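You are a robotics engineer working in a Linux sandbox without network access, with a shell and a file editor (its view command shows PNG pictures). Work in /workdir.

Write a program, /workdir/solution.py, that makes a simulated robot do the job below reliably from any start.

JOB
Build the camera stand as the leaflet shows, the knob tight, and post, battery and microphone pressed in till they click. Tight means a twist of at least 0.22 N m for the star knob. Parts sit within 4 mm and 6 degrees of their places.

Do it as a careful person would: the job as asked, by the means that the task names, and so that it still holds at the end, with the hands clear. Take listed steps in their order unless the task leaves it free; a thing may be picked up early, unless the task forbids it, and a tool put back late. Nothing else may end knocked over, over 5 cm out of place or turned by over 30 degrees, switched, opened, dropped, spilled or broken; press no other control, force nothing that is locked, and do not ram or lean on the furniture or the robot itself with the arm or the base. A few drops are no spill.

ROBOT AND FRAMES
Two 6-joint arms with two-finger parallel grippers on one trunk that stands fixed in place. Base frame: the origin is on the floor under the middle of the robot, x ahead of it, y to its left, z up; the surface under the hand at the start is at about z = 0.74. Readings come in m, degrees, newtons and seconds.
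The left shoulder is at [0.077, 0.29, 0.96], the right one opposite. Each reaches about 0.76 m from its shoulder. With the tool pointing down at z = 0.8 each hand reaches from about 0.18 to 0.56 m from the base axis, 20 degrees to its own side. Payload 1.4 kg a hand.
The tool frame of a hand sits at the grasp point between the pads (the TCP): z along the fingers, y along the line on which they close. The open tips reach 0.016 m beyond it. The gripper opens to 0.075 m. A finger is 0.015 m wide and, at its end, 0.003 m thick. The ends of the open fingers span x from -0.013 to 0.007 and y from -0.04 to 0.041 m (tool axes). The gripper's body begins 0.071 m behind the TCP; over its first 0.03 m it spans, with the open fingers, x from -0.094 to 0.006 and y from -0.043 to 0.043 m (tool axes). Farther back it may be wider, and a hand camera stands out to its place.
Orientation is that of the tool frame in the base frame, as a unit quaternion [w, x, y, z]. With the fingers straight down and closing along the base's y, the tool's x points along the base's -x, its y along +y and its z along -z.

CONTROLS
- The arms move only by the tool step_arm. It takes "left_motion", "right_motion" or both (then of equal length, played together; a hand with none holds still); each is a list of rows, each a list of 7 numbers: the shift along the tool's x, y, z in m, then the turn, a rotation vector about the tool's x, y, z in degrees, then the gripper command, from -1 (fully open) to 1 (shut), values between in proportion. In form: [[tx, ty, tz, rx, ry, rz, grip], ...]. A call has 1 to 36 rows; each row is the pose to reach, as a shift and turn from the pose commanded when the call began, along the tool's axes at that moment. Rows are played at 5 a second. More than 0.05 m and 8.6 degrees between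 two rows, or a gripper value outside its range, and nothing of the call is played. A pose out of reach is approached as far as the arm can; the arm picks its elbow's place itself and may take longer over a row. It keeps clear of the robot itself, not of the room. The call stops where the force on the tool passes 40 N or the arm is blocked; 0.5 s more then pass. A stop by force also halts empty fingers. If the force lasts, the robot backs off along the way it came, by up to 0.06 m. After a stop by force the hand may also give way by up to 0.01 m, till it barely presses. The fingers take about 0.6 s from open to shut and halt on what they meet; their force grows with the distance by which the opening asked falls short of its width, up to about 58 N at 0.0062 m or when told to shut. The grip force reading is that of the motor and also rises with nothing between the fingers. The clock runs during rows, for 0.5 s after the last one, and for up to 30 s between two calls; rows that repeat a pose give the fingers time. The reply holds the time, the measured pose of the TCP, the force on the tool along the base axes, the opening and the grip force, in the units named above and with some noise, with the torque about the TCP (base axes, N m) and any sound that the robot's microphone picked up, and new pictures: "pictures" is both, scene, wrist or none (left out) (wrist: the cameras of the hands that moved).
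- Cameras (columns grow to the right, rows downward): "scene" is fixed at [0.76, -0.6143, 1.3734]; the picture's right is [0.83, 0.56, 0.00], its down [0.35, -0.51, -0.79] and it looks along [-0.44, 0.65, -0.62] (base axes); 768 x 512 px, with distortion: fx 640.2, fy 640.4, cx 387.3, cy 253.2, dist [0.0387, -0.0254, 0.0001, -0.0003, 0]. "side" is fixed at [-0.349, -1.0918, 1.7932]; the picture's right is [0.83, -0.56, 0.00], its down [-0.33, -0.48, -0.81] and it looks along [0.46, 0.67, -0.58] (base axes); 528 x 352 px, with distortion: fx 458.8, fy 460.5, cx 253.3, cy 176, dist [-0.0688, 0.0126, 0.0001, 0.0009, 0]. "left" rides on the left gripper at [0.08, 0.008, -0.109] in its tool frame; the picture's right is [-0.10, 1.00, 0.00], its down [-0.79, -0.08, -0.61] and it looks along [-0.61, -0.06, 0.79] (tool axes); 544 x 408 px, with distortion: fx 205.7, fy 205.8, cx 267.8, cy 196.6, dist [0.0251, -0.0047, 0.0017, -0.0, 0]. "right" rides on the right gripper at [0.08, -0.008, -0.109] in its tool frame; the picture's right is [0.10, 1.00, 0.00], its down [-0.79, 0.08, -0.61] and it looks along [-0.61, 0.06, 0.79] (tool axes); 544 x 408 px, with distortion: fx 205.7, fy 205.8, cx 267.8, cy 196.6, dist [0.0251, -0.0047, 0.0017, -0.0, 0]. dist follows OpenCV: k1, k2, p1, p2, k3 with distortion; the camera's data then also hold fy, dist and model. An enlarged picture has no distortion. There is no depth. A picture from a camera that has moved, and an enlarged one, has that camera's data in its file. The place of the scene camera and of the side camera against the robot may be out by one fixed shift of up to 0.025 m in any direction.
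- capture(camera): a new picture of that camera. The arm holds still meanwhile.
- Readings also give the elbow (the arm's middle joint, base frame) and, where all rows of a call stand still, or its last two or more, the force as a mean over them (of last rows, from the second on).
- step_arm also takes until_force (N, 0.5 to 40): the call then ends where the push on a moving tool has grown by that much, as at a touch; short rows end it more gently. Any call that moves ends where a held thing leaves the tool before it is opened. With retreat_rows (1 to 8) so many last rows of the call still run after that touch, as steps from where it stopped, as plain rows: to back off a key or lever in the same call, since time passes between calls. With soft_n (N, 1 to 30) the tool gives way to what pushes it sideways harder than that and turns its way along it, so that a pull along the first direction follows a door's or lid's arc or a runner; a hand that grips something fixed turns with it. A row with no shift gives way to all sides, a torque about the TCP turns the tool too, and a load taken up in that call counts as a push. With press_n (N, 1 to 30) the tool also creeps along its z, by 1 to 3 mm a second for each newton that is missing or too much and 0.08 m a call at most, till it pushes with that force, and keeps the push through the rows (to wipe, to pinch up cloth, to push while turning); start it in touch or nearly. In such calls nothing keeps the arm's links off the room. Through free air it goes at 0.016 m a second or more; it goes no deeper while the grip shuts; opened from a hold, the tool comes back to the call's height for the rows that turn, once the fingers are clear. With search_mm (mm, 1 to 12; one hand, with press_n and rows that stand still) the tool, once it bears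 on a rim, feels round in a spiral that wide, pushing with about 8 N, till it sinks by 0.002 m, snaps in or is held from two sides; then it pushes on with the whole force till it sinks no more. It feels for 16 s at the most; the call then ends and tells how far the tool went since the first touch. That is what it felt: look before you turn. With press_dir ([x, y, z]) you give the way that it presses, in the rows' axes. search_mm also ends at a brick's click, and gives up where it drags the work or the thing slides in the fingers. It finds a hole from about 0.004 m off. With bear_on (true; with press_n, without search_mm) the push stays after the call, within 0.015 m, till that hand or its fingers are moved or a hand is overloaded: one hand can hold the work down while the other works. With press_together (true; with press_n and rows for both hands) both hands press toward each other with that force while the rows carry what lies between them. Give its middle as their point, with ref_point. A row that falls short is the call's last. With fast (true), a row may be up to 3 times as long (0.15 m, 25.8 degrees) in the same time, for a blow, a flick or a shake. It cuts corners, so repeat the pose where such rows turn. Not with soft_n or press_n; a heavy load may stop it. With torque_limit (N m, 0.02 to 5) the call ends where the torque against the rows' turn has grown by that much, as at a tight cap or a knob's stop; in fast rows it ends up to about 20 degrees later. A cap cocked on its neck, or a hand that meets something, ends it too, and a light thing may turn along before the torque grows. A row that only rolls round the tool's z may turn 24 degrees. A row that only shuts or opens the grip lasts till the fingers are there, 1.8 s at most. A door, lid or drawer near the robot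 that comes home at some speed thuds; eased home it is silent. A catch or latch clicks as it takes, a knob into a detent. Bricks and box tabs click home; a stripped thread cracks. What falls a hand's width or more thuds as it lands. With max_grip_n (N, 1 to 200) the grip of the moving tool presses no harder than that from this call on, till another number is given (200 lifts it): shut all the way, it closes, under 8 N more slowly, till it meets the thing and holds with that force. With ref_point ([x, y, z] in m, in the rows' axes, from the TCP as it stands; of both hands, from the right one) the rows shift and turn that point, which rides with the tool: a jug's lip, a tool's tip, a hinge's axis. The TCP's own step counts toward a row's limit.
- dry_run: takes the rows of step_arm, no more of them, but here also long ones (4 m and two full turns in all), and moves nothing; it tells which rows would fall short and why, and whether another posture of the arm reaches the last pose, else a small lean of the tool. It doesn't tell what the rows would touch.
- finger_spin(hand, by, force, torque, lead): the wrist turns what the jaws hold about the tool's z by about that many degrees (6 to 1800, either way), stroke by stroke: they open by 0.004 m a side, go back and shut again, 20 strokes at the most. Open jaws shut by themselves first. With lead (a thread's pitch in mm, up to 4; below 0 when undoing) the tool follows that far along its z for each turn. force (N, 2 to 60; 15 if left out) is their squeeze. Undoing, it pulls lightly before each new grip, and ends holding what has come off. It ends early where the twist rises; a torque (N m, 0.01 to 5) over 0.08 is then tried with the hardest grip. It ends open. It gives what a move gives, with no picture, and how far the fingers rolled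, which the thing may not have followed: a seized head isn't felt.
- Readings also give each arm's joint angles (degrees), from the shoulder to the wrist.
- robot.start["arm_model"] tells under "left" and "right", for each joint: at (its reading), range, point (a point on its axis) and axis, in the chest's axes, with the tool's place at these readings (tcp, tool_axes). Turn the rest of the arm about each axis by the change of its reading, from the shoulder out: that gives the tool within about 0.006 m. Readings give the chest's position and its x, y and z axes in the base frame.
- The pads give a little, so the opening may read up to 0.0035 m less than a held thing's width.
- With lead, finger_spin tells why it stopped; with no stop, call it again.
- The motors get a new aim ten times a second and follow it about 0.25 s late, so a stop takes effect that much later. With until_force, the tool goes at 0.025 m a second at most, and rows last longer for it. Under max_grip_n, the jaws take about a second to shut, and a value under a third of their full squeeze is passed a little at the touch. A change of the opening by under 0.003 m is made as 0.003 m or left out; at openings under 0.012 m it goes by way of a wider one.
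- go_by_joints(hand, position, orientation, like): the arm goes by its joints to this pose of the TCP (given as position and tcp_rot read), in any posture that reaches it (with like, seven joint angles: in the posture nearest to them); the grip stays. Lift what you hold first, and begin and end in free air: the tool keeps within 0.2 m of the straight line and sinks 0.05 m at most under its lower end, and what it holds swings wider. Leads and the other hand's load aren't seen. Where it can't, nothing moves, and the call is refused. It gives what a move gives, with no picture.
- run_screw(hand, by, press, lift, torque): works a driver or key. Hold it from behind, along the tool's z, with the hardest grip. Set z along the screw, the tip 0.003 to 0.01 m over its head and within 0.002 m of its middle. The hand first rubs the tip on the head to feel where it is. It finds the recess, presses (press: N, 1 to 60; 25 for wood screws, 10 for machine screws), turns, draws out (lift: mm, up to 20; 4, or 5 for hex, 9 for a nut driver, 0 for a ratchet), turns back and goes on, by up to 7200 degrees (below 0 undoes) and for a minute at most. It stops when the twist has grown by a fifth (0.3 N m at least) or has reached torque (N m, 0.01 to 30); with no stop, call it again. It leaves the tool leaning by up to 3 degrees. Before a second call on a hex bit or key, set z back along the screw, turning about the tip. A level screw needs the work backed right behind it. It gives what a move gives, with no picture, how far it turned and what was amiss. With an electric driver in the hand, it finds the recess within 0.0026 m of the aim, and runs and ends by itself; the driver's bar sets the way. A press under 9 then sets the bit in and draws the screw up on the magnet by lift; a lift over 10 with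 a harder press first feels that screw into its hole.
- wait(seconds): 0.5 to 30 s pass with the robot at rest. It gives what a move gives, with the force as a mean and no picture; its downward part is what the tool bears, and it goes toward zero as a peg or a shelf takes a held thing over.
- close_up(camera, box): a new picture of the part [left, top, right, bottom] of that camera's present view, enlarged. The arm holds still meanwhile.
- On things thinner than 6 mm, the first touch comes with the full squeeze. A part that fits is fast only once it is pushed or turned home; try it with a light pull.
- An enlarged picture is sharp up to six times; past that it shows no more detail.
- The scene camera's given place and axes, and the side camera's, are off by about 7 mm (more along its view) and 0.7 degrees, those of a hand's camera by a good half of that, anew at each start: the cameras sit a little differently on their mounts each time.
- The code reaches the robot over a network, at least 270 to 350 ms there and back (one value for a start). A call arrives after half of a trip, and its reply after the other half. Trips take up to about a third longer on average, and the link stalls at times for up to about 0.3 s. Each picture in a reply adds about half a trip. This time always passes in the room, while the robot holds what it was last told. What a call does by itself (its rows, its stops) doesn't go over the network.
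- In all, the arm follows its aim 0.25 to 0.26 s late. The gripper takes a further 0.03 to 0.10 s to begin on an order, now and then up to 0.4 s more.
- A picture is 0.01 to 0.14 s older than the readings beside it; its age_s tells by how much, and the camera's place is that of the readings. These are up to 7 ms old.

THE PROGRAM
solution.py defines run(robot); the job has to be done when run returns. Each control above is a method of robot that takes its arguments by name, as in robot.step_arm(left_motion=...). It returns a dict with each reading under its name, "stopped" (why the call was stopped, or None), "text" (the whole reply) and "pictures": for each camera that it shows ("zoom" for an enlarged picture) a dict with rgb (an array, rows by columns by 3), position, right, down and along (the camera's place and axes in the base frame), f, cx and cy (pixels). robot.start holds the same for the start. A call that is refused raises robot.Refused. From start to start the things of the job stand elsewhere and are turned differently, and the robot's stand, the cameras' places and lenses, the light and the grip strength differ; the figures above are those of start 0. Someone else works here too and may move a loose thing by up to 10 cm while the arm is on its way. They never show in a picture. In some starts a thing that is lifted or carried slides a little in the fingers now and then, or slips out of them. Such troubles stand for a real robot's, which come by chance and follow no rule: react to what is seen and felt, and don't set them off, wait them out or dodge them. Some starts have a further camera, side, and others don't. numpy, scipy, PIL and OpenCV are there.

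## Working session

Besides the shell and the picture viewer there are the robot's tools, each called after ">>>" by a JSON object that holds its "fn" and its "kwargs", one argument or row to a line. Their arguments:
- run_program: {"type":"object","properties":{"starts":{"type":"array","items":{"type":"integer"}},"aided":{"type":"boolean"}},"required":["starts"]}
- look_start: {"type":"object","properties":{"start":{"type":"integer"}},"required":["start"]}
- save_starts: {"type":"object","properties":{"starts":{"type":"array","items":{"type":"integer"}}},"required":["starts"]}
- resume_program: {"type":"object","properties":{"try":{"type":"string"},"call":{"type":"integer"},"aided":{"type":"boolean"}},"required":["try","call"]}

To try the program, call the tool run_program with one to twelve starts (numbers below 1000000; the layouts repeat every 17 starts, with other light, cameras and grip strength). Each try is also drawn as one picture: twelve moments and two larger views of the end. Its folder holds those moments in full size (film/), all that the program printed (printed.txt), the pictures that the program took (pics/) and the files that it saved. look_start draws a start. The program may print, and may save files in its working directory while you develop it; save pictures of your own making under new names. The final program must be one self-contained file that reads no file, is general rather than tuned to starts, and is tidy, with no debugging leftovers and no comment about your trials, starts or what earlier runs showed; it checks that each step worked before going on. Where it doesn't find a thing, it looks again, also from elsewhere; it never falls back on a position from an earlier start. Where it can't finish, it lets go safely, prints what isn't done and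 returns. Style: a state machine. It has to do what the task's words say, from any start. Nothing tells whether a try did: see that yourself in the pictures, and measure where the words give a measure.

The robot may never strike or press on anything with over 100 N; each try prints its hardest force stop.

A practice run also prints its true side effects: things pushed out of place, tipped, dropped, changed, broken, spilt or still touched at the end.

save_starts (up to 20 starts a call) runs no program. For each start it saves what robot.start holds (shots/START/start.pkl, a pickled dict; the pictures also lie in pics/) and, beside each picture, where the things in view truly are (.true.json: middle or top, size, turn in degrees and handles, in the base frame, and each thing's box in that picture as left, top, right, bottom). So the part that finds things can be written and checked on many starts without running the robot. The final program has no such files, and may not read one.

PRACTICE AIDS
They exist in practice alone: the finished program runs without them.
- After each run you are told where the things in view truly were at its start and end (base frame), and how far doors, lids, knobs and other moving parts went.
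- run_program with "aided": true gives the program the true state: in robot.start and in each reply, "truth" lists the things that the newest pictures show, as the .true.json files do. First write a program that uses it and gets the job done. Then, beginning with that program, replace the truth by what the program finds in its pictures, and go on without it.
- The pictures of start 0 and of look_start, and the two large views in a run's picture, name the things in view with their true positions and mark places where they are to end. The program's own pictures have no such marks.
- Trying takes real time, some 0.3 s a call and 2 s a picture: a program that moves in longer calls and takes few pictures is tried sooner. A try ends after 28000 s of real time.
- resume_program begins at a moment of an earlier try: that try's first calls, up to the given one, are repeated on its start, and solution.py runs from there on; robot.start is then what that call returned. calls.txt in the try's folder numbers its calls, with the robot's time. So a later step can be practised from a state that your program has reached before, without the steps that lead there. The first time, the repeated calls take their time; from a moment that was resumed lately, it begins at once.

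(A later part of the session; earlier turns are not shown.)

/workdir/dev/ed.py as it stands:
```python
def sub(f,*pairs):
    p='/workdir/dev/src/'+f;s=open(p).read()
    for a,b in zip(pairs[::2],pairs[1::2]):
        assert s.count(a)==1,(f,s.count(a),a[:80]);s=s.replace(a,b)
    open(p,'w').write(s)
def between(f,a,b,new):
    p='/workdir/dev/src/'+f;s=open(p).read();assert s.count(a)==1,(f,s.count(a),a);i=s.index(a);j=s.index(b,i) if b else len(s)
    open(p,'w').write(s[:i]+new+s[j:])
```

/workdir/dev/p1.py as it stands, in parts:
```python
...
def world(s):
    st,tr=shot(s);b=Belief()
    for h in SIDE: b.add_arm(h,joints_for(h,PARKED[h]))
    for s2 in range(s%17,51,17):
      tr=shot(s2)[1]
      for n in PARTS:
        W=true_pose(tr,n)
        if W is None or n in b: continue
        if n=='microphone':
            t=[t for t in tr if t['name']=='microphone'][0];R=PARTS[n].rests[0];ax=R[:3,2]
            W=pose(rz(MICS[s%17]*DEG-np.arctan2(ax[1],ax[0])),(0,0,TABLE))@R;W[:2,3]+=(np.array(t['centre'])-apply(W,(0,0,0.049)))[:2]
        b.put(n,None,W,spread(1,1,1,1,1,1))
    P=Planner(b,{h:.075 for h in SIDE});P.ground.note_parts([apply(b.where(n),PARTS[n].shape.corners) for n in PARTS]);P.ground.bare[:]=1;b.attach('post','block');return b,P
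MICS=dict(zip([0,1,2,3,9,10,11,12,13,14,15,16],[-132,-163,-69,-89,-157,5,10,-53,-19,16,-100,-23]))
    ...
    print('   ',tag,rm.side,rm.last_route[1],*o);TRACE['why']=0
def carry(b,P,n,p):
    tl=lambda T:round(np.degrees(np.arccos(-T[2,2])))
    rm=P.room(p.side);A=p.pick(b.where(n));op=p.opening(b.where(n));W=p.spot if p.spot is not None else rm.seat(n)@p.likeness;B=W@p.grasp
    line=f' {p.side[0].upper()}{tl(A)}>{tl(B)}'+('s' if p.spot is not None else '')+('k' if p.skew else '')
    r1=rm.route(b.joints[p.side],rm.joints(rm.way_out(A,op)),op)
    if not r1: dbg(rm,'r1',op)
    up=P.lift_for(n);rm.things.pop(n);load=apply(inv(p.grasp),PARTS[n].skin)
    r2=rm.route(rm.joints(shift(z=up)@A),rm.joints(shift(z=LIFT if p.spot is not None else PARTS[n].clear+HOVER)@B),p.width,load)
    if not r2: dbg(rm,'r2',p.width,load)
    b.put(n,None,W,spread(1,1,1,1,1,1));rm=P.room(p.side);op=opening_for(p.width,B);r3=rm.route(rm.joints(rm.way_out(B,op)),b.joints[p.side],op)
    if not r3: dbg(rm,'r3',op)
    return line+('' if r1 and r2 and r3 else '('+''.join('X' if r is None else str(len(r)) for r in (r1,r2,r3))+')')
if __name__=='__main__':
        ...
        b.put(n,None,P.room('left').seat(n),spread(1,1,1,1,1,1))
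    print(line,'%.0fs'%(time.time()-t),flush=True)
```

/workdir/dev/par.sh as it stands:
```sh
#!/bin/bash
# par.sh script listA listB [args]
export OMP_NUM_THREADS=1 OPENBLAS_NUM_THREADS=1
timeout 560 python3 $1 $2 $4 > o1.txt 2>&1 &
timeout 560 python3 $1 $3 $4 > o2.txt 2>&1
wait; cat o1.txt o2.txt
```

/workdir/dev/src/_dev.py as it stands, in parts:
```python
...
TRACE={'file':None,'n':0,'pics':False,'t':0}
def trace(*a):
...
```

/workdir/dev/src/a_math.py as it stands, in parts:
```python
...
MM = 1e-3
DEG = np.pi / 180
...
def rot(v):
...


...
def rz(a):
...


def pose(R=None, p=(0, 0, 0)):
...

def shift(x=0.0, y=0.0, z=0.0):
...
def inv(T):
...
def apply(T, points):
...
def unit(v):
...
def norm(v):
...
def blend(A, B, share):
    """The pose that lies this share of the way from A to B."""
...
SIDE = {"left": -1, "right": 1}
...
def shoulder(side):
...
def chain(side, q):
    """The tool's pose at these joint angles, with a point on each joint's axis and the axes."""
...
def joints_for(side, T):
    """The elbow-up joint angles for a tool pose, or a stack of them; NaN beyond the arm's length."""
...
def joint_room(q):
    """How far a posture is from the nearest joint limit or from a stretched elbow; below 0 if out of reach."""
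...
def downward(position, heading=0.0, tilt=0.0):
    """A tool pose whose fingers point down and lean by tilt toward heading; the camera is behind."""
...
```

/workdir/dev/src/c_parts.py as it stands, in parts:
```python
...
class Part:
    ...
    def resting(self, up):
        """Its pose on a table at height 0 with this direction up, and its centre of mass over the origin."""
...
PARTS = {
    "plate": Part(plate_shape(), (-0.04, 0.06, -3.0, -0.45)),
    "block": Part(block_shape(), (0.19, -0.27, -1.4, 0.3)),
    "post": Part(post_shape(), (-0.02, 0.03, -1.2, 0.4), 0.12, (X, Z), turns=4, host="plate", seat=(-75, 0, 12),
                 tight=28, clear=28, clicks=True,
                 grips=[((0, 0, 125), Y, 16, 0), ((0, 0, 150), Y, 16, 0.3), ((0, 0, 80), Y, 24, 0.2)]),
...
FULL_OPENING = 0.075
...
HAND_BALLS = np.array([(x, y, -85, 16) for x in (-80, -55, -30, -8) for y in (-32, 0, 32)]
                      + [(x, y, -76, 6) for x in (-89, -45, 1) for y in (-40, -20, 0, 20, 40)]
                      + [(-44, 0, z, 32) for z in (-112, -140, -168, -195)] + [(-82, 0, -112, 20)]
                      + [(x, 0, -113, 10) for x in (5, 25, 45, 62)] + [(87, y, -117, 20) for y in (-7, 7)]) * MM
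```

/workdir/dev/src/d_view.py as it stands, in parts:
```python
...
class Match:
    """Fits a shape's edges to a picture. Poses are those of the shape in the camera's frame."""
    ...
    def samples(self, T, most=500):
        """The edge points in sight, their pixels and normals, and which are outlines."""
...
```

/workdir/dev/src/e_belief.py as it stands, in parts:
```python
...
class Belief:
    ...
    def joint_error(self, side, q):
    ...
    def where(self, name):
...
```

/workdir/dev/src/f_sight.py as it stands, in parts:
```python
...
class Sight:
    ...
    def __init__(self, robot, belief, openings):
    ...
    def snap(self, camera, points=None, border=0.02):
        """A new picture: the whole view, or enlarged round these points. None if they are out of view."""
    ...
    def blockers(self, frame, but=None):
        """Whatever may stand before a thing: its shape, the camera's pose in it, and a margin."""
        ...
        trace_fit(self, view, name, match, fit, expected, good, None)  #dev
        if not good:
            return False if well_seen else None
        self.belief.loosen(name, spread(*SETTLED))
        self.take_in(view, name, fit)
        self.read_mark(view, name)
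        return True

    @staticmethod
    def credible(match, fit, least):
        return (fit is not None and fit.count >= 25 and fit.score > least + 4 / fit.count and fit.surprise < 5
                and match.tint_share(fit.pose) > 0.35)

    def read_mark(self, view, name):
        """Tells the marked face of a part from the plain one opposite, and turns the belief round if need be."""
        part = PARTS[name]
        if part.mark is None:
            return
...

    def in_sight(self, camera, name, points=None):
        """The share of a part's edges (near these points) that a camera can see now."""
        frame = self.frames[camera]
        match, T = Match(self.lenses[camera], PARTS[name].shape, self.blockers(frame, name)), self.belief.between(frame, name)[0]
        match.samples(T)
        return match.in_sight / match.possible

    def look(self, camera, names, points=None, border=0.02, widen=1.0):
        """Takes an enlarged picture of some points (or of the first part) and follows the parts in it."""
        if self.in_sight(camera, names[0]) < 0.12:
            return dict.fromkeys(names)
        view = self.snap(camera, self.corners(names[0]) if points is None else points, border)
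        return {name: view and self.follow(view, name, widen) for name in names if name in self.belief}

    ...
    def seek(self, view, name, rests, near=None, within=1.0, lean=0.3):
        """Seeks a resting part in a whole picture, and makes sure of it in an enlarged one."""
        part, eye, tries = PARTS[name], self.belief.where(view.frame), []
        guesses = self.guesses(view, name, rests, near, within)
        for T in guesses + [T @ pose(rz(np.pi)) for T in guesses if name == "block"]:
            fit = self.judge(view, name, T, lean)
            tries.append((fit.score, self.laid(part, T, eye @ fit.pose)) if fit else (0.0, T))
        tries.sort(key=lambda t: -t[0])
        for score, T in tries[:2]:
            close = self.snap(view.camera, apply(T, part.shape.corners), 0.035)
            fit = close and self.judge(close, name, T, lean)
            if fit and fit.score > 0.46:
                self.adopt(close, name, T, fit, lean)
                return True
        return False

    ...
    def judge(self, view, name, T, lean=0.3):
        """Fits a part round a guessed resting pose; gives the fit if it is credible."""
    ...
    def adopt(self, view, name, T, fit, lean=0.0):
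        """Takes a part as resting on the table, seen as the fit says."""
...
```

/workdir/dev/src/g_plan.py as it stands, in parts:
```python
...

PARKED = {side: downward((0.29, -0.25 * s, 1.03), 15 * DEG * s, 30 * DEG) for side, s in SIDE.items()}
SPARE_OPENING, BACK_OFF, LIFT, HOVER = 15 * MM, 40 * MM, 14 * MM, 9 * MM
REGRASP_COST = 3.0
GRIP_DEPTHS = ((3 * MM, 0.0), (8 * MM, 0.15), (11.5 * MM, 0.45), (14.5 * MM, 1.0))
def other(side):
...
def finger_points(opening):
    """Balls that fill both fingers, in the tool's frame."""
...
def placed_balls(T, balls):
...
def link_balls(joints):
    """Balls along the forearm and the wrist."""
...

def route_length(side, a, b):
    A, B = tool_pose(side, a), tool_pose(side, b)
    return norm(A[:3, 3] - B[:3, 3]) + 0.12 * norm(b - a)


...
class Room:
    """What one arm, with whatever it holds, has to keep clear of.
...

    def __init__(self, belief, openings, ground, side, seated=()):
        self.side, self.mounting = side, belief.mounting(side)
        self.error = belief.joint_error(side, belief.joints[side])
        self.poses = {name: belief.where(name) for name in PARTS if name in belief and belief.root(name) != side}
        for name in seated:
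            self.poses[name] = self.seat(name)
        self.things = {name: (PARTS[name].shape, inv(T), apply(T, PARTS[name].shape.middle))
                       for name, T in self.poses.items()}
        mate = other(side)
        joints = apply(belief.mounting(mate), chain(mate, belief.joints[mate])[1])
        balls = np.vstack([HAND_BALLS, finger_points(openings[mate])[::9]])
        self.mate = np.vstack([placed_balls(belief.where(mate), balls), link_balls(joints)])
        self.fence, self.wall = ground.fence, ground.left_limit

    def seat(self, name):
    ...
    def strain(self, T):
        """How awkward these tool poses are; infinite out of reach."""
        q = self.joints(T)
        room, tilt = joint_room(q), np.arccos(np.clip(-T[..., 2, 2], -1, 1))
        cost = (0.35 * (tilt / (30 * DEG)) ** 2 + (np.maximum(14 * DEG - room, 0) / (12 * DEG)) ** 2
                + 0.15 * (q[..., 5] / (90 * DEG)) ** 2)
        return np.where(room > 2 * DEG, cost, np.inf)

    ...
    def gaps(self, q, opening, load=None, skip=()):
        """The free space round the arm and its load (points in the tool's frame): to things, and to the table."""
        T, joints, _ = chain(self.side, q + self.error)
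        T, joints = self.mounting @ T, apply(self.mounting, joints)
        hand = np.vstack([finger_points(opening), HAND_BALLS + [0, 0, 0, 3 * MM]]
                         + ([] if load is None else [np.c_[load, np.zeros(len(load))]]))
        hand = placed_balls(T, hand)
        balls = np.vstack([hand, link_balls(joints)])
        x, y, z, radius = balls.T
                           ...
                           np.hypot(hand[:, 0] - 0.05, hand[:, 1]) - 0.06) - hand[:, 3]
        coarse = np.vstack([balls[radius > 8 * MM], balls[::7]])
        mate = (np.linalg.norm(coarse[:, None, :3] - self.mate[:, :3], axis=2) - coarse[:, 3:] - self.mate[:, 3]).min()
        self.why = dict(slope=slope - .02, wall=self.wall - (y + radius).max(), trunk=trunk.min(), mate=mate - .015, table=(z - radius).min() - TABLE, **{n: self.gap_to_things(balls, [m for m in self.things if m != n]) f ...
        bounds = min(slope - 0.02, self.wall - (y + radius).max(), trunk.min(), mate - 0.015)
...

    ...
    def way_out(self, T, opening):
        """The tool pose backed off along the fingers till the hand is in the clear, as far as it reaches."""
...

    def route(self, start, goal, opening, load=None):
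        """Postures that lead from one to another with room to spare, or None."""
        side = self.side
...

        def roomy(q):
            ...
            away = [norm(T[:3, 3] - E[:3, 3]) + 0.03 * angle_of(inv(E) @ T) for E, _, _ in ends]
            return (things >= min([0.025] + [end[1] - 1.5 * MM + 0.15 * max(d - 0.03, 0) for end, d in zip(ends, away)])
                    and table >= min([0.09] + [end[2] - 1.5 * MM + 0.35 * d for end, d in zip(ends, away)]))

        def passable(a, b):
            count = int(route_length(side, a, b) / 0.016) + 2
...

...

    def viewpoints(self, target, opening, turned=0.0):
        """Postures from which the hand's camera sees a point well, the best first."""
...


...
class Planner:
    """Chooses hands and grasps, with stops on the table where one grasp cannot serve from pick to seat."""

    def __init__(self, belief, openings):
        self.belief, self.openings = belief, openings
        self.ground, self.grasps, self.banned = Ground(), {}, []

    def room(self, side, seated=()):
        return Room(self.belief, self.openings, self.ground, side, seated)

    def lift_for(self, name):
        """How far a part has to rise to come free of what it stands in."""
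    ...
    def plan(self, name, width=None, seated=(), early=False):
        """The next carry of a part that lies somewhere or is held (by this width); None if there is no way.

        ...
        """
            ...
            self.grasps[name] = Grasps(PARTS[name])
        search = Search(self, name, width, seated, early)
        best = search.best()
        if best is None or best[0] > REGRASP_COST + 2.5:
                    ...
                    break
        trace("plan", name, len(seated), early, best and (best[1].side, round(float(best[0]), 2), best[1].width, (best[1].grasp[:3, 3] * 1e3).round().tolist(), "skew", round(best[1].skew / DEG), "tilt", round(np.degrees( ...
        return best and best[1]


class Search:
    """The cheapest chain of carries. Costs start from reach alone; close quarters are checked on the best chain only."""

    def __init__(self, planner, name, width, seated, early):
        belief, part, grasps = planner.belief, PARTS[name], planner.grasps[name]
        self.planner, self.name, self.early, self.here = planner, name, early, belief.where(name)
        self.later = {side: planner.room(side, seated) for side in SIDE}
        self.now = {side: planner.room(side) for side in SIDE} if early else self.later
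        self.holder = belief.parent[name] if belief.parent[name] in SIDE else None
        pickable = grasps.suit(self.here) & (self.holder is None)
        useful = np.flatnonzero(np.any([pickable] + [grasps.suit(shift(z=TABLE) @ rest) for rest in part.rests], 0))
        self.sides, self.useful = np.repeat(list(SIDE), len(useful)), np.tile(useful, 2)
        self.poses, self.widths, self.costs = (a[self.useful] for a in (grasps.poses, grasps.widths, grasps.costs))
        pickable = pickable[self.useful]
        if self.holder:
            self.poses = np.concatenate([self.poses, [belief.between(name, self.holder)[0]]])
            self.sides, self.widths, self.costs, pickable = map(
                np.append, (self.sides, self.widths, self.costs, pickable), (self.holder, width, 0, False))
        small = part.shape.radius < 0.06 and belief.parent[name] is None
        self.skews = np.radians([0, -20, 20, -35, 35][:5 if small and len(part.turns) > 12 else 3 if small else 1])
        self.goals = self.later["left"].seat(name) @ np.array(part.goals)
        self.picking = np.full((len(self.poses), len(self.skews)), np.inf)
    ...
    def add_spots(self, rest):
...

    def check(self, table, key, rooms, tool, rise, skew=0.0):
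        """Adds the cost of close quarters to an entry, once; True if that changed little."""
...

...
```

```bash
cd /workdir/dev; python3 - <<'E'
from ed import *
between('f_sight.py','''        for T in guesses + [T @ pose(rz(np.pi))''','''    @staticmethod
    def laid''','''        for T in guesses + [T @ pose(rz(np.pi)) for T in guesses if name in ("plate", "block")]:
            fit = self.judge(view, name, T, lean)
            tries.append((fit.score, self.laid(part, T, eye @ fit.pose)) if fit else (0.0, T))
        tries.sort(key=lambda t: -t[0])
        best, least = None, 0.46
        for score, T in tries[:2 + (len(tries) > 2 and tries[2][0] > 0)]:
            if least < 0.62 and (best is None or score > 0):
                close = self.snap(view.camera, apply(T, part.shape.corners), 0.035)
                fit = close and self.judge(close, name, T, lean)
                if fit and fit.score > least:
                    best, least = (close, name, T, fit, lean), fit.score
        if best:
            self.adopt(*best)
        return best is not None

''')
between('f_sight.py','''    def in_sight(self, camera''','''    def look(''','''    def in_sight(self, camera, name):
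        """The share of a part's edges that a camera can see now."""
        frame = self.frames[camera]
        match = Match(self.lenses[camera], PARTS[name].shape, self.blockers(frame, name))
        match.samples(self.belief.between(frame, name)[0])
        return match.in_sight / match.possible

''')
sub('g_plan.py','''PARKED = {side: downward((0.29, -0.25 * s, 1.03), 15 * DEG * s, 30 * DEG) for side, s in SIDE.items()}
''','''PERCHES = {side: [joints_for(side, downward((x, -y * s, z), heading * DEG * s, tilt * DEG)) for x, y, z, heading, tilt in (
    (0.29, 0.25, 1.03, 15, 30), (0.27, 0.22, 1.15, 15, 42), (0.27, 0.32, 1.04, 12, 28), (0.28, 0.33, 1.18, 0, 48))]
    for side, s in SIDE.items()}
''','''    def __init__(self, belief, openings, ground, side, seated=()):''','''    def __init__(self, belief, ground, side, seated=(), mate=None):''',
'''        mate = other(side)
        joints = apply(belief.mounting(mate), chain(mate, belief.joints[mate])[1])
        balls = np.vstack([HAND_BALLS, finger_points(openings[mate])[::9]])
        self.mate = np.vstack([placed_balls(belief.where(mate), balls), link_balls(joints)])
''','''        self.mate = arm_balls(belief, other(side), belief.joints[other(side)] if mate is None else mate)
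''','''def route_length(''','''def arm_balls(belief, side, q):
    """Balls that roughly fill an arm with open fingers."""
    T, joints, _ = chain(side, q + belief.joint_error(side, q))
    mounting = belief.mounting(side)
    hand = placed_balls(mounting @ T, np.vstack([HAND_BALLS, finger_points(FULL_OPENING)[::9]]))
    return np.vstack([hand, link_balls(apply(mounting, joints))])


def gap_between(a, b):
    return (np.linalg.norm(a[:, None, :3] - b[:, :3], axis=2) - a[:, 3:] - b[:, 3]).min()


def route_length(''','''        coarse = np.vstack([balls[radius > 8 * MM], balls[::7]])
        mate = (np.linalg.norm(coarse[:, None, :3] - self.mate[:, :3], axis=2) - coarse[:, 3:] - self.mate[:, 3]).min()
''','''        mate = gap_between(np.vstack([balls[radius > 8 * MM], balls[::7]]), self.mate)
''','''                + 0.15 * (q[..., 5] / (90 * DEG)) ** 2)''','''                + 0.15 * (q[..., 5] / (90 * DEG)) ** 2 + (np.maximum(q[..., 0] - 50 * DEG, 0) / (11 * DEG)) ** 2)''',
'''    def __init__(self, belief, openings):
        self.belief, self.openings = belief, openings
''','''    def __init__(self, belief):
        self.belief = belief
''','''    def room(self, side, seated=()):
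        return Room(self.belief, self.openings, self.ground, side, seated)
''','''    def room(self, side, seated=(), alone=False):
        """The room for an arm; alone, the other arm is taken to be as far out of the way as it goes."""
        return Room(self.belief, self.ground, side, seated, PERCHES[other(side)][-1] if alone else None)
''','''planner.room(side, seated) for side in SIDE}''','''planner.room(side, seated, True) for side in SIDE}''','''{side: planner.room(side) for side in SIDE} if early''','''{side: planner.room(side, (), True) for side in SIDE} if early''')
between('g_plan.py','''        def passable(a, b):''','''    def viewpoints(''','''        def toward(a, b):
            """The last posture with room on the straight way from a to b."""
            count, last = int(route_length(side, a, b) / 0.016) + 1, a
            for k in range(1, count + 1):
                if not roomy(a + (b - a) * k / count):
                    return last
                last = a + (b - a) * k / count
            return b

        def extend(tree, target):
            path = min(tree, key=lambda p: norm((p[-1] - target) * [3, 3, 2.5, 1.2, 1, 0.6]))
            q = toward(path[-1], target)
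            if q is not path[-1]:
                tree.append(path + [q])
            return tree[-1] if q is not path[-1] else None

        self.last_route = ends, 0  #dev
        if toward(start, goal) is goal:
            return [goal]
        trees = [[[start]], [[goal]]]
        for k, target in enumerate(self.detours([end[0] for end in ends], effort)):
            grown = extend(trees[k % 2], target)
            met = grown and extend(trees[1 - k % 2], grown[-1])
            if met and met[-1] is grown[-1]:
                path = grown + met[-2::-1] if k % 2 == 0 else met + grown[-2::-1]
                path = [a + (b - a) * share for a, b in zip(path, path[1:]) for share in (0, 1 / 3, 2 / 3)] + [goal]
                self.last_route = ends, k  #dev
                short, at = [], 0
                while at < len(path) - 1:
                    at = next(j for j in range(len(path) - 1, at, -1)
                              if j == at + 1 or toward(path[at], path[j]) is path[j])
                    short.append(path[at])
                return short
        return None

    def detours(self, ends, count):
        """Postures to try as waypoints, for the two ends by turns: above and behind them first, then at random."""
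        dice = np.random.default_rng(count)
        steps = [(0.09, 0.02, 0), (0, 0, 0.08), (0.14, 0.07, 0), (0.22, 0.14, 0), (0.03, 0.08, 0), (0.28, 0.2, 0)]
        for k in range(count):
            T = ends[k % 2]
            inward = unit((shoulder(self.side) - T[:3, 3]) * [1, 1, 0])
            for attempt in range(30):
                if k // 2 < len(steps):
                    up, near, back = np.array(steps[k // 2]) * 0.85 ** attempt
                    S = shift(*(up * Z + near * inward)) @ T @ shift(z=-back)
                else:
                    size = dice.choice([0.025, 0.06, 0.12])
                    S = blend(T, ends[1 - k % 2], dice.uniform() * (size > 0.1))
                    S = shift(*dice.normal(size * 0.7 * Z, size)) @ S @ pose(rot(dice.normal(0, 3 * size, 3)))
                q = self.joints(S)
                if joint_room(q) > 2 * DEG:
                    yield q
                    break
            else:
                yield PERCHES[self.side][0]

''')
sub('g_plan.py','''    def route(self, start, goal, opening, load=None):
        """Postures that lead from one to another with room to spare, or None."""''','''    def route(self, start, goal, opening, load=None, effort=500):
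        """Postures that lead from one to another with room to spare, or None. Trees of paths grow from both ends."""''')
between('g_plan.py','''        search = Search(self, name, width, seated, early)
''','''        trace("plan"''','''        search, rests = Search(self, name, width, seated, early), list(PARTS[name].rests)
        for _ in range(6):
            best = search.best()
            while rests and (best is None or (best[0] > REGRASP_COST + 2 and not search.spots)):
                search.add_spots(rests.pop(0))
                best = search.best()
            if best is None or (seated and not early) or self.passable(name, best[1]):
                break
            trace("no route for", name, best[1].side, round(float(best[0]), 2))  #dev
            search.discourage(best[1])
            best = None
''')
sub('g_plan.py','''        return best and best[1]

''','''        return best and best[1]

    def stations(self, name, plan, room):
        """The tool's poses on a carry: before the pick, after the lift, above the goal, and at the goal."""
        here = self.belief.where(name)
        pick = plan.pick(here)
        goal = (room.seat(name) @ plan.likeness if plan.spot is None else plan.spot) @ plan.grasp
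        above = shift(z=PARTS[name].clear + HOVER if plan.spot is None else LIFT) @ goal
        if self.belief.parent[name] in SIDE:
            return pick, pick, above, goal
        return room.way_out(pick, plan.opening(here)), shift(z=self.lift_for(name)) @ pick, above, goal

    def passable(self, name, plan):
        """Whether there are ways to the part and with it to its goal."""
        room = self.room(plan.side, (), True)
        before, lifted, above, _ = room.joints(np.array(self.stations(name, plan, room)))
        if self.belief.parent[name] not in SIDE:
            opening = plan.opening(self.belief.where(name))
            if room.route(PERCHES[plan.side][0], before, opening, None, 150) is None:
                return False
            del room.things[name]
        return room.route(lifted, above, plan.width, apply(inv(plan.grasp), PARTS[name].skin), 150) is not None

''','''    def check(self, table''','''    def discourage(self, plan):
        """Makes the grasps like that of a plan dearer, or (for a part in the hand) its goal."""
        if not self.holder:
            alike = np.abs(self.poses - plan.grasp)[:, :3, :3].max((1, 2)) < 0.3
            self.picking[alike & (self.sides == plan.side)] += 1.5
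        elif plan.spot is None:
            self.seating[-1, np.argmin(self.seating[-1])] += 4
        else:
            self.resting[-1, [norm(T[:3, 3] - plan.spot[:3, 3]) < 0.06 for T in self.spots]] += 4

    def check(self, table''')
E
python3 - <<'E'
s=open('/workdir/dev/p1.py').read()
s=s.replace("joints_for(h,PARKED[h])","PERCHES[h][0]").replace("Planner(b,{h:.075 for h in SIDE})","Planner(b)").replace("rm=P.room(p.side)","rm=P.room(p.side,(),True)")
s=s.replace("+('' if r1 and r2 and r3 else '('+''.join('X' if r is None else str(len(r)) for r in (r1,r2,r3))+')')","+('' if r1 and r2 and r3 and max(map(len,(r1,r2,r3)))<4 else '('+''.join('X' if r is None else str(len(r)) for r in (r1,r2,r3))+')')")
open('/workdir/dev/p1.py','w').write(s)
E
python3 -c "
from base import *
for q in PERCHES['right']: print(np.degrees(q).round(),np.degrees(joint_room(q)))"; ./par.sh p1.py 0,1,2,3,4,5,6,7 8,9,10,11,12,13,14,15,16
```

```text
[ 12. -25. 115.  60.  88.  -3.] 27.77550258361115
[ 24. -26.  90.  74.  96.   7.] 13.64969936930453
[ -9. -27. 112.  68.  80. -19.] 20.090622918754008
[-13. -27.  86.  75.  80.  -9.] 13.458263283204621
0 6s |po L15>15 |la L38>38 |sp L15>15 |ar R23>23 |kn L15>15 |ca R15>15 |ba R22>22 |mi L4>4s R26>60(341) 17s
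1 5s |po L22>22 |la L23>23s L8>8 |sp L8>8 |ar L0>0 |kn L8>8 |ca R30>30 |ba L22>22 |mi L12>12s L3>3s R41>45(141) 22s
2 2s |po L45>45 |la R30>30 |sp R15>15 |ar R8>8 |kn L45>45 |ca R30>30 |ba L38>38 |mi L42>42sk L41>45 7s
3 2s |po L30>30 |la R38>38 |sp L23>23 |ar L30>30 |kn L22>22 |ca R15>15 |ba NONE |mi R41>45(142) 13s
4 3s |po L53>53 |la L30>30s R0>0 |sp R30>30 |ar L0>0s R0>0 |kn R45>45 |ca R8>8 |ba R15>15 |mi L4>4s L41>45 11s
5 4s |po L22>22 |la R38>38s L22>22 |sp L38>38 |ar L8>8 |kn L22>22 |ca R38>38 |ba R38>38 |mi L15>15s R41>45(151) 9s
6 3s |po L8>8 |la L15>15 |sp L8>8 |ar L8>8 |kn L15>15 |ca R15>15 |ba R15>15 |mi L3>3s L4>4s R41>45(251) 19s
7 6s |po L30>30 |la R30>30 |sp L30>30 |ar L30>30 |kn R30>30 |ca R15>15k |ba R22>22 |mi R3>3sk R29>60(243) 20s
8 5s |po L30>30 |la R30>30s R38>38 |sp L38>38k |ar R38>38 |kn L30>30 |ca R15>15 |ba R22>22 |mi R43>45(241) 11s
9 4s |po L30>30 |la L30>30 |sp L15>15 |ar L15>15s L15>15 |kn L15>15 |ca R38>38 |ba R30>30 |mi NONE 14s
10 1s |po L8>8 |la R22>22 |sp L15>15 |ar R8>8 |kn L15>15 |ca R8>8 |ba R8>8 |mi L26>26s R41>45 16s
11 5s |po R38>38 |la R38>38s R8>8 |sp R53>53 |ar R0>0 |kn L0>0s R8>8 |ca R15>15s(341) R15>15 |ba R15>15 |mi L19>19s L41>45 17s
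12 4s |po L30>30 |la R30>30s R22>22 |sp L38>38 |ar R30>30 |kn R22>22 |ca R15>15 |ba R15>15 |mi L12>12s R26>60(142) 11s
13 8s |po L30>30 |la R30>30s R30>30 |sp L15>15 |ar L15>15 |kn L15>15 |ca R15>15 |ba R22>22 |mi L32>32s L4>4s R41>45(152) 23s
14 3s |po L30>30 |la R0>0 |sp L30>30 |ar NONE |kn R8>8 |ca R15>15k(151) |ba R15>15 |mi L4>4s L41>45 17s
15 3s |po L30>30 |la R45>45 |sp L22>22 |ar L22>22 |kn L22>22 |ca R8>8s R22>22 |ba R22>22 |mi L30>30s R18>68(251) 12s
16 3s |po L0>0 |la L22>22 |sp L22>22 |ar L8>8 |kn L8>8 |ca R15>15k |ba R15>15 |mi L4>4s R43>45k(251) 12s
```

```bash
cd /workdir/dev; python3 - <<'E'
from ed import *
sub('g_plan.py','''    def route(self, start, goal, opening, load=None, effort=500):
        """Postures that lead from one to another with room to spare, or None. Trees of paths grow from both ends."""''',
'''    def route(self, start, goal, opening, load=None, ease=1.0, effort=60):
        """Postures that lead from one to another, or None; ease scales the room to spare.

        Trees of paths grow from both ends till they meet, and the path is then cut short.
        """''','''            return (things >= min([0.025] + [end[1] - 1.5 * MM + 0.15 * max(d - 0.03, 0) for end, d in zip(ends, away)])
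                    and table >= min([0.09] + [end[2] - 1.5 * MM + 0.35 * d for end, d in zip(ends, away)]))''',
'''            return (things >= min([0.025 * ease] + [gap - 1.5 * MM + 0.15 * ease * max(d - 0.03, 0)
                                                    for (_, gap, _), d in zip(ends, away)])
                    and table >= min([0.09 * ease] + [gap - 1.5 * MM + 0.35 * ease * d
                                                      for (_, _, gap), d in zip(ends, away)]))''',
'before, opening, None, 150) is None:\n','before, opening, None, TIGHT, 120) is None:\n                trace("  no way there", why_ends(room, opening))  #dev\n',
'''        return room.route(lifted, above, plan.width, apply(inv(plan.grasp), PARTS[name].skin), 150) is not None''',
'''        load = apply(inv(plan.grasp), PARTS[name].skin)
        way = room.route(lifted, above, plan.width, load, TIGHT, 120)
        trace("  carry", way is not None, why_ends(room, plan.width, load))  #dev
        return way is not None''','REGRASP_COST = 3.0','REGRASP_COST, TIGHT = 3.0, 0.36')
s=open('p1.py').read()
s=s.replace("r1=rm.route(b.joints[p.side],rm.joints(rm.way_out(A,op)),op)","r1=both(rm,b.joints[p.side],rm.joints(rm.way_out(A,op)),op)").replace("r2=rm.route(","r2=both(rm,").replace("r3=rm.route(","r3=both(rm,")
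s=s.replace("def carry(","def both(rm,a,b,op,load=None):\n    global tight\n    r=rm.route(a,b,op,load)\n    if r is None: tight+=1;r=rm.route(a,b,op,load,TIGHT,500)\n    return r\ntight=0\ndef carry(").replace("print(line,'%.0fs'","print(line,'tight',tight,'%.0fs'")
open('p1.py','w').write(s)
E
cat >> src/_dev.py <<'E'
def why_ends(rm,op,load=None):
    if not TRACE['file']: return
    TRACE['why']=1;o=[f'k={rm.last_route[1]}']
    for T,a,t in rm.last_route[0]:
        rm.gaps(rm.joints(T),op,load);k=sorted(rm.why,key=rm.why.get)[:2];o.append(f'{(T[:3,3]*1e3).round()} '+' '.join(f'{x} {rm.why[x]*1e3:.0f}' for x in k))
    TRACE['why']=0;return ' '.join(o)
E
./par.sh p1.py 3,14 9,1 v | grep -v "plan [a-z]* [1-7] \|carry True k=[0-9] " | cut -c1-200
```

```text
0 plan post 0 False ('left', 0.87, np.float64(0.016), [-0.0, -4.0, 126.0], 'skew', 0, 'tilt', 30, None)
0 plan lamp 0 False ('right', 3.35, np.float64(0.03), [0.0, -8.0, 29.0], 'skew', 0, 'tilt', 38, None)
0 plan spacer 0 False ('left', 1.0, np.float64(0.028), [0.0, -4.0, 21.0], 'skew', 0, 'tilt', 23, None)
0 plan arm 0 False ('left', 1.29, np.float64(0.03), [-5.0, 0.0, 21.0], 'skew', 0, 'tilt', 30, None)
0 plan knob 0 False ('left', 0.58, np.float64(0.0385), [4.0, 0.0, 22.0], 'skew', 0, 'tilt', 22, None)
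0 plan camera 0 False ('right', 0.52, np.float64(0.056), [0.0, -3.0, 62.0], 'skew', 0, 'tilt', 15, None)
0   carry True k=59 [599.   7. 772.] arm 4 knob 8 [364.  88. 773.] table 14 arm 42
0 plan battery 0 False ('left', 6.52, np.float64(0.032), [-6.0, 0.0, 19.0], 'skew', -20, 'tilt', 38, [0.37, 0.09])
0 plan battery 0 False ('right', 0.87, np.float64(0.042), [0.0, -3.0, 20.0], 'skew', 0, 'tilt', 15, None)
0   carry False k=0 [304. 177. 773.] table 14 plate 50 [ 517. -163.  829.] lamp 7 plate 9
0 no route for microphone right 2.71
0   carry False k=0 [304. 177. 773.] table 14 plate 50 [ 517. -163.  829.] lamp 7 plate 9
0 no route for microphone right 4.21
0   carry False k=0 [310. 163. 775.] table 14 arm 23 [ 518. -166.  843.] lamp 7 plate 9
0 no route for microphone right 5.13
0   carry True k=53 [305. 143. 778.] table 14 plate 50 [ 518. -166.  863.] lamp 7 plate 9
0 plan microphone 0 False ('right', 5.19, np.float64(0.025), [11.0, -0.0, 83.0], 'skew', 0, 'tilt', 18, None)
    r2 right 0 [305. 143. 778.] table 14 plate 50 [ 518. -166.  863.] lamp 7 plate 9
3 5s |po L30>30 |la R38>38 |sp L23>23 |ar L30>30 |kn L22>22 |ca R15>15 |ba L38>38sk R15>15 |mi R18>68(1X2) tight 2 19s
0 plan post 0 False ('left', 0.83, np.float64(0.016), [-0.0, -4.0, 126.0], 'skew', 0, 'tilt', 30, None)
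0 plan lamp 0 False ('right', 0.79, np.float64(0.03), [-1.0, 0.0, 23.0], 'skew', 0, 'tilt', 0, None)
0 plan spacer 0 False ('left', 1.83, np.float64(0.028), [-0.0, 5.0, 20.0], 'skew', 0, 'tilt', 30, None)
0   carry True k=13 [249. -77. 773.] lamp 7 table 14 [ 374. -139.  960.] post 10 spacer 41
0 plan arm 0 False ('right', 0.7, np.float64(0.03), [0.0, 0.0, 19.0], 'skew', 0, 'tilt', 8, None)
0 plan knob 0 False ('right', 0.47, np.float64(0.0385), [2.0, -3.0, 23.0], 'skew', 0, 'tilt', 8, None)
0   carry False k=0 [ 420. -229.  816.] arm 2 spacer 3 [370. -32. 989.] arm 9 plate 50
0 no route for camera right 2.49
0   carry False k=0 [ 420. -229.  816.] arm 2 spacer 3 [370. -32. 989.] arm 9 plate 50
0 no route for camera right 3.99
0 plan camera 0 False ('right', 3.62, np.float64(0.056), [0.0, -3.0, 58.0], 'skew', 0, 'tilt', 0, [0.46, -0.23])
0   carry True k=10 [ 457. -225.  816.] table 14 lamp 33 [370. -32. 989.] arm 9 plate 50
0 plan camera 0 False ('right', 0.45, np.float64(0.046), [-3.0, 0.0, 62.0], 'skew', 0, 'tilt', 15, None)
0 plan battery 0 False ('right', 0.86, np.float64(0.032), [3.0, 0.0, 20.0], 'skew', 0, 'tilt', 15, None)
0 plan microphone 0 False ('left', 5.62, np.float64(0.016), [8.0, 0.0, 52.0], 'skew', 0, 'tilt', 4, [0.28, 0.16])
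0 plan microphone 0 False ('left', 2.31, np.float64(0.025), [4.0, 0.0, 78.0], 'skew', 0, 'tilt', 41, None)
14 3s |po L30>30 |la R0>0 |sp L30>30 |ar R8>8(141) |kn R8>8 |ca R0>0s R15>15 |ba R15>15 |mi L4>4s L41>45 tight 3 10s
0 plan post 0 False ('left', 0.8, np.float64(0.016), [-0.0, -4.0, 126.0], 'skew', 0, 'tilt', 30, None)
0 plan lamp 0 False ('left', 2.85, np.float64(0.03), [0.0, -7.0, 30.0], 'skew', 0, 'tilt', 30, None)
0 plan spacer 0 False ('left', 0.43, np.float64(0.028), [4.0, 0.0, 21.0], 'skew', 0, 'tilt', 15, None)
0 plan arm 0 False ('left', 4.25, np.float64(0.03), [3.0, 0.0, 22.0], 'skew', 0, 'tilt', 15, [0.46, 0.3])
0 plan arm 0 False ('left', 0.7, np.float64(0.03), [-1.0, 0.0, 19.0], 'skew', 0, 'tilt', 15, None)
0 plan knob 0 False ('left', 0.38, np.float64(0.0385), [2.0, -3.0, 27.0], 'skew', 0, 'tilt', 15, None)
0 plan camera 0 False ('right', 1.68, np.float64(0.046), [6.0, 0.0, 61.0], 'skew', 0, 'tilt', 38, None)
0 plan battery 0 False ('right', 1.6, np.float64(0.042), [0.0, 5.0, 22.0], 'skew', 0, 'tilt', 30, None)
0   carry True k=10 [606. 245. 777.] block 5 table 14 [ 461. -163.  777.] lamp 12 table 14
0 plan microphone 0 False ('left', 9.5, np.float64(0.016), [12.0, -3.0, 61.0], 'skew', 0, 'tilt', 36, [0.49, -0.21])
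0   carry True k=11 [ 470. -173.  774.] lamp 13 table 14 [530. -62. 828.] lamp 7 plate 9
0 plan microphone 0 False ('right', 2.88, np.float64(0.016), [9.0, -0.0, 47.0], 'skew', 0, 'tilt', 33, None)
9 9s |po L30>30 |la L30>30 |sp L15>15 |ar L15>15s L15>15 |kn L15>15 |ca R38>38 |ba R30>30 |mi L36>36s R33>52 tight 1 13s
0 plan post 0 False ('left', 0.45, np.float64(0.016), [-0.0, -4.0, 127.0], 'skew', 0, 'tilt', 22, None)
0 plan lamp 0 False ('left', 4.97, np.float64(0.03), [2.0, 0.0, 19.0], 'skew', 0, 'tilt', 23, [0.43, 0.3])
0 plan lamp 0 False ('left', 0.64, np.float64(0.03), [-2.0, 0.0, 23.0], 'skew', 0, 'tilt', 8, None)
0 plan spacer 0 False ('left', 0.32, np.float64(0.028), [3.0, 0.0, 22.0], 'skew', 0, 'tilt', 8, None)
0 plan arm 0 False ('left', 1.05, np.float64(0.03), [1.0, 0.0, 19.0], 'skew', 0, 'tilt', 0, None)
0 plan knob 0 False ('left', 0.19, np.float64(0.0385), [2.0, -3.0, 23.0], 'skew', 0, 'tilt', 8, None)
0 plan camera 0 False ('right', 1.13, np.float64(0.056), [0.0, -5.0, 61.0], 'skew', 0, 'tilt', 30, None)
0 plan battery 0 False ('left', 1.2, np.float64(0.042), [0.0, 4.0, 20.0], 'skew', 0, 'tilt', 22, None)
0   carry True k=62 [382. 327. 773.] table 14 block 48 [381. -88. 773.] table 14 lamp 19
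0 plan microphone 0 False ('left', 5.97, np.float64(0.016), [7.0, -0.0, 56.0], 'skew', 0, 'tilt', 11, [0.43, -0.1])
0 plan microphone 0 False ('right', 2.37, np.float64(0.016), [8.0, -0.0, 48.0], 'skew', 0, 'tilt', 41, None)
1 4s |po L22>22 |la L23>23s L8>8 |sp L8>8 |ar L0>0 |kn L8>8 |ca R30>30 |ba L22>22 |mi L11>11s R41>45 tight 4 11s
```

```bash
cd /workdir; ls dev dev/src runs; wc -l dev/src/*
```

```text
dev:
__pycache__
base.py
build.py
c1.py
cal.pkl
dims.py
ed.py
f1.py
f2.py
f3.py
f4.py
f5.py
fr.pkl
harness.py
k1.py
k2.py
k3.py
k4.py
k5.py
k6.py
kin.py
m1.py
mics.txt
o1.txt
o2.txt
ov
p1.py
p2.py
par.sh
pk.py
show.py
src
t1.py
t2.py
t3.py
t4.py
t5.py
t6.py
t7.py
v1.py

dev/src:
_dev.py
a_math.py
b_shape.py
c_parts.py
d_view.py
e_belief.py
f_sight.py
g_plan.py
h_hands.py
i_job.py

runs:
002_start8
003_start8
004_start1
004_start10
004_start5
004_start8
005_start0
005_start16
005_start6
006_start0
006_start8
007_start0
010_start0
010_start6
    38 dev/src/_dev.py
   177 dev/src/a_math.py
   142 dev/src/b_shape.py
   238 dev/src/c_parts.py
   353 dev/src/d_view.py
   151 dev/src/e_belief.py
   265 dev/src/f_sight.py
   508 dev/src/g_plan.py
   140 dev/src/h_hands.py
   253 dev/src/i_job.py
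  2265 total
```

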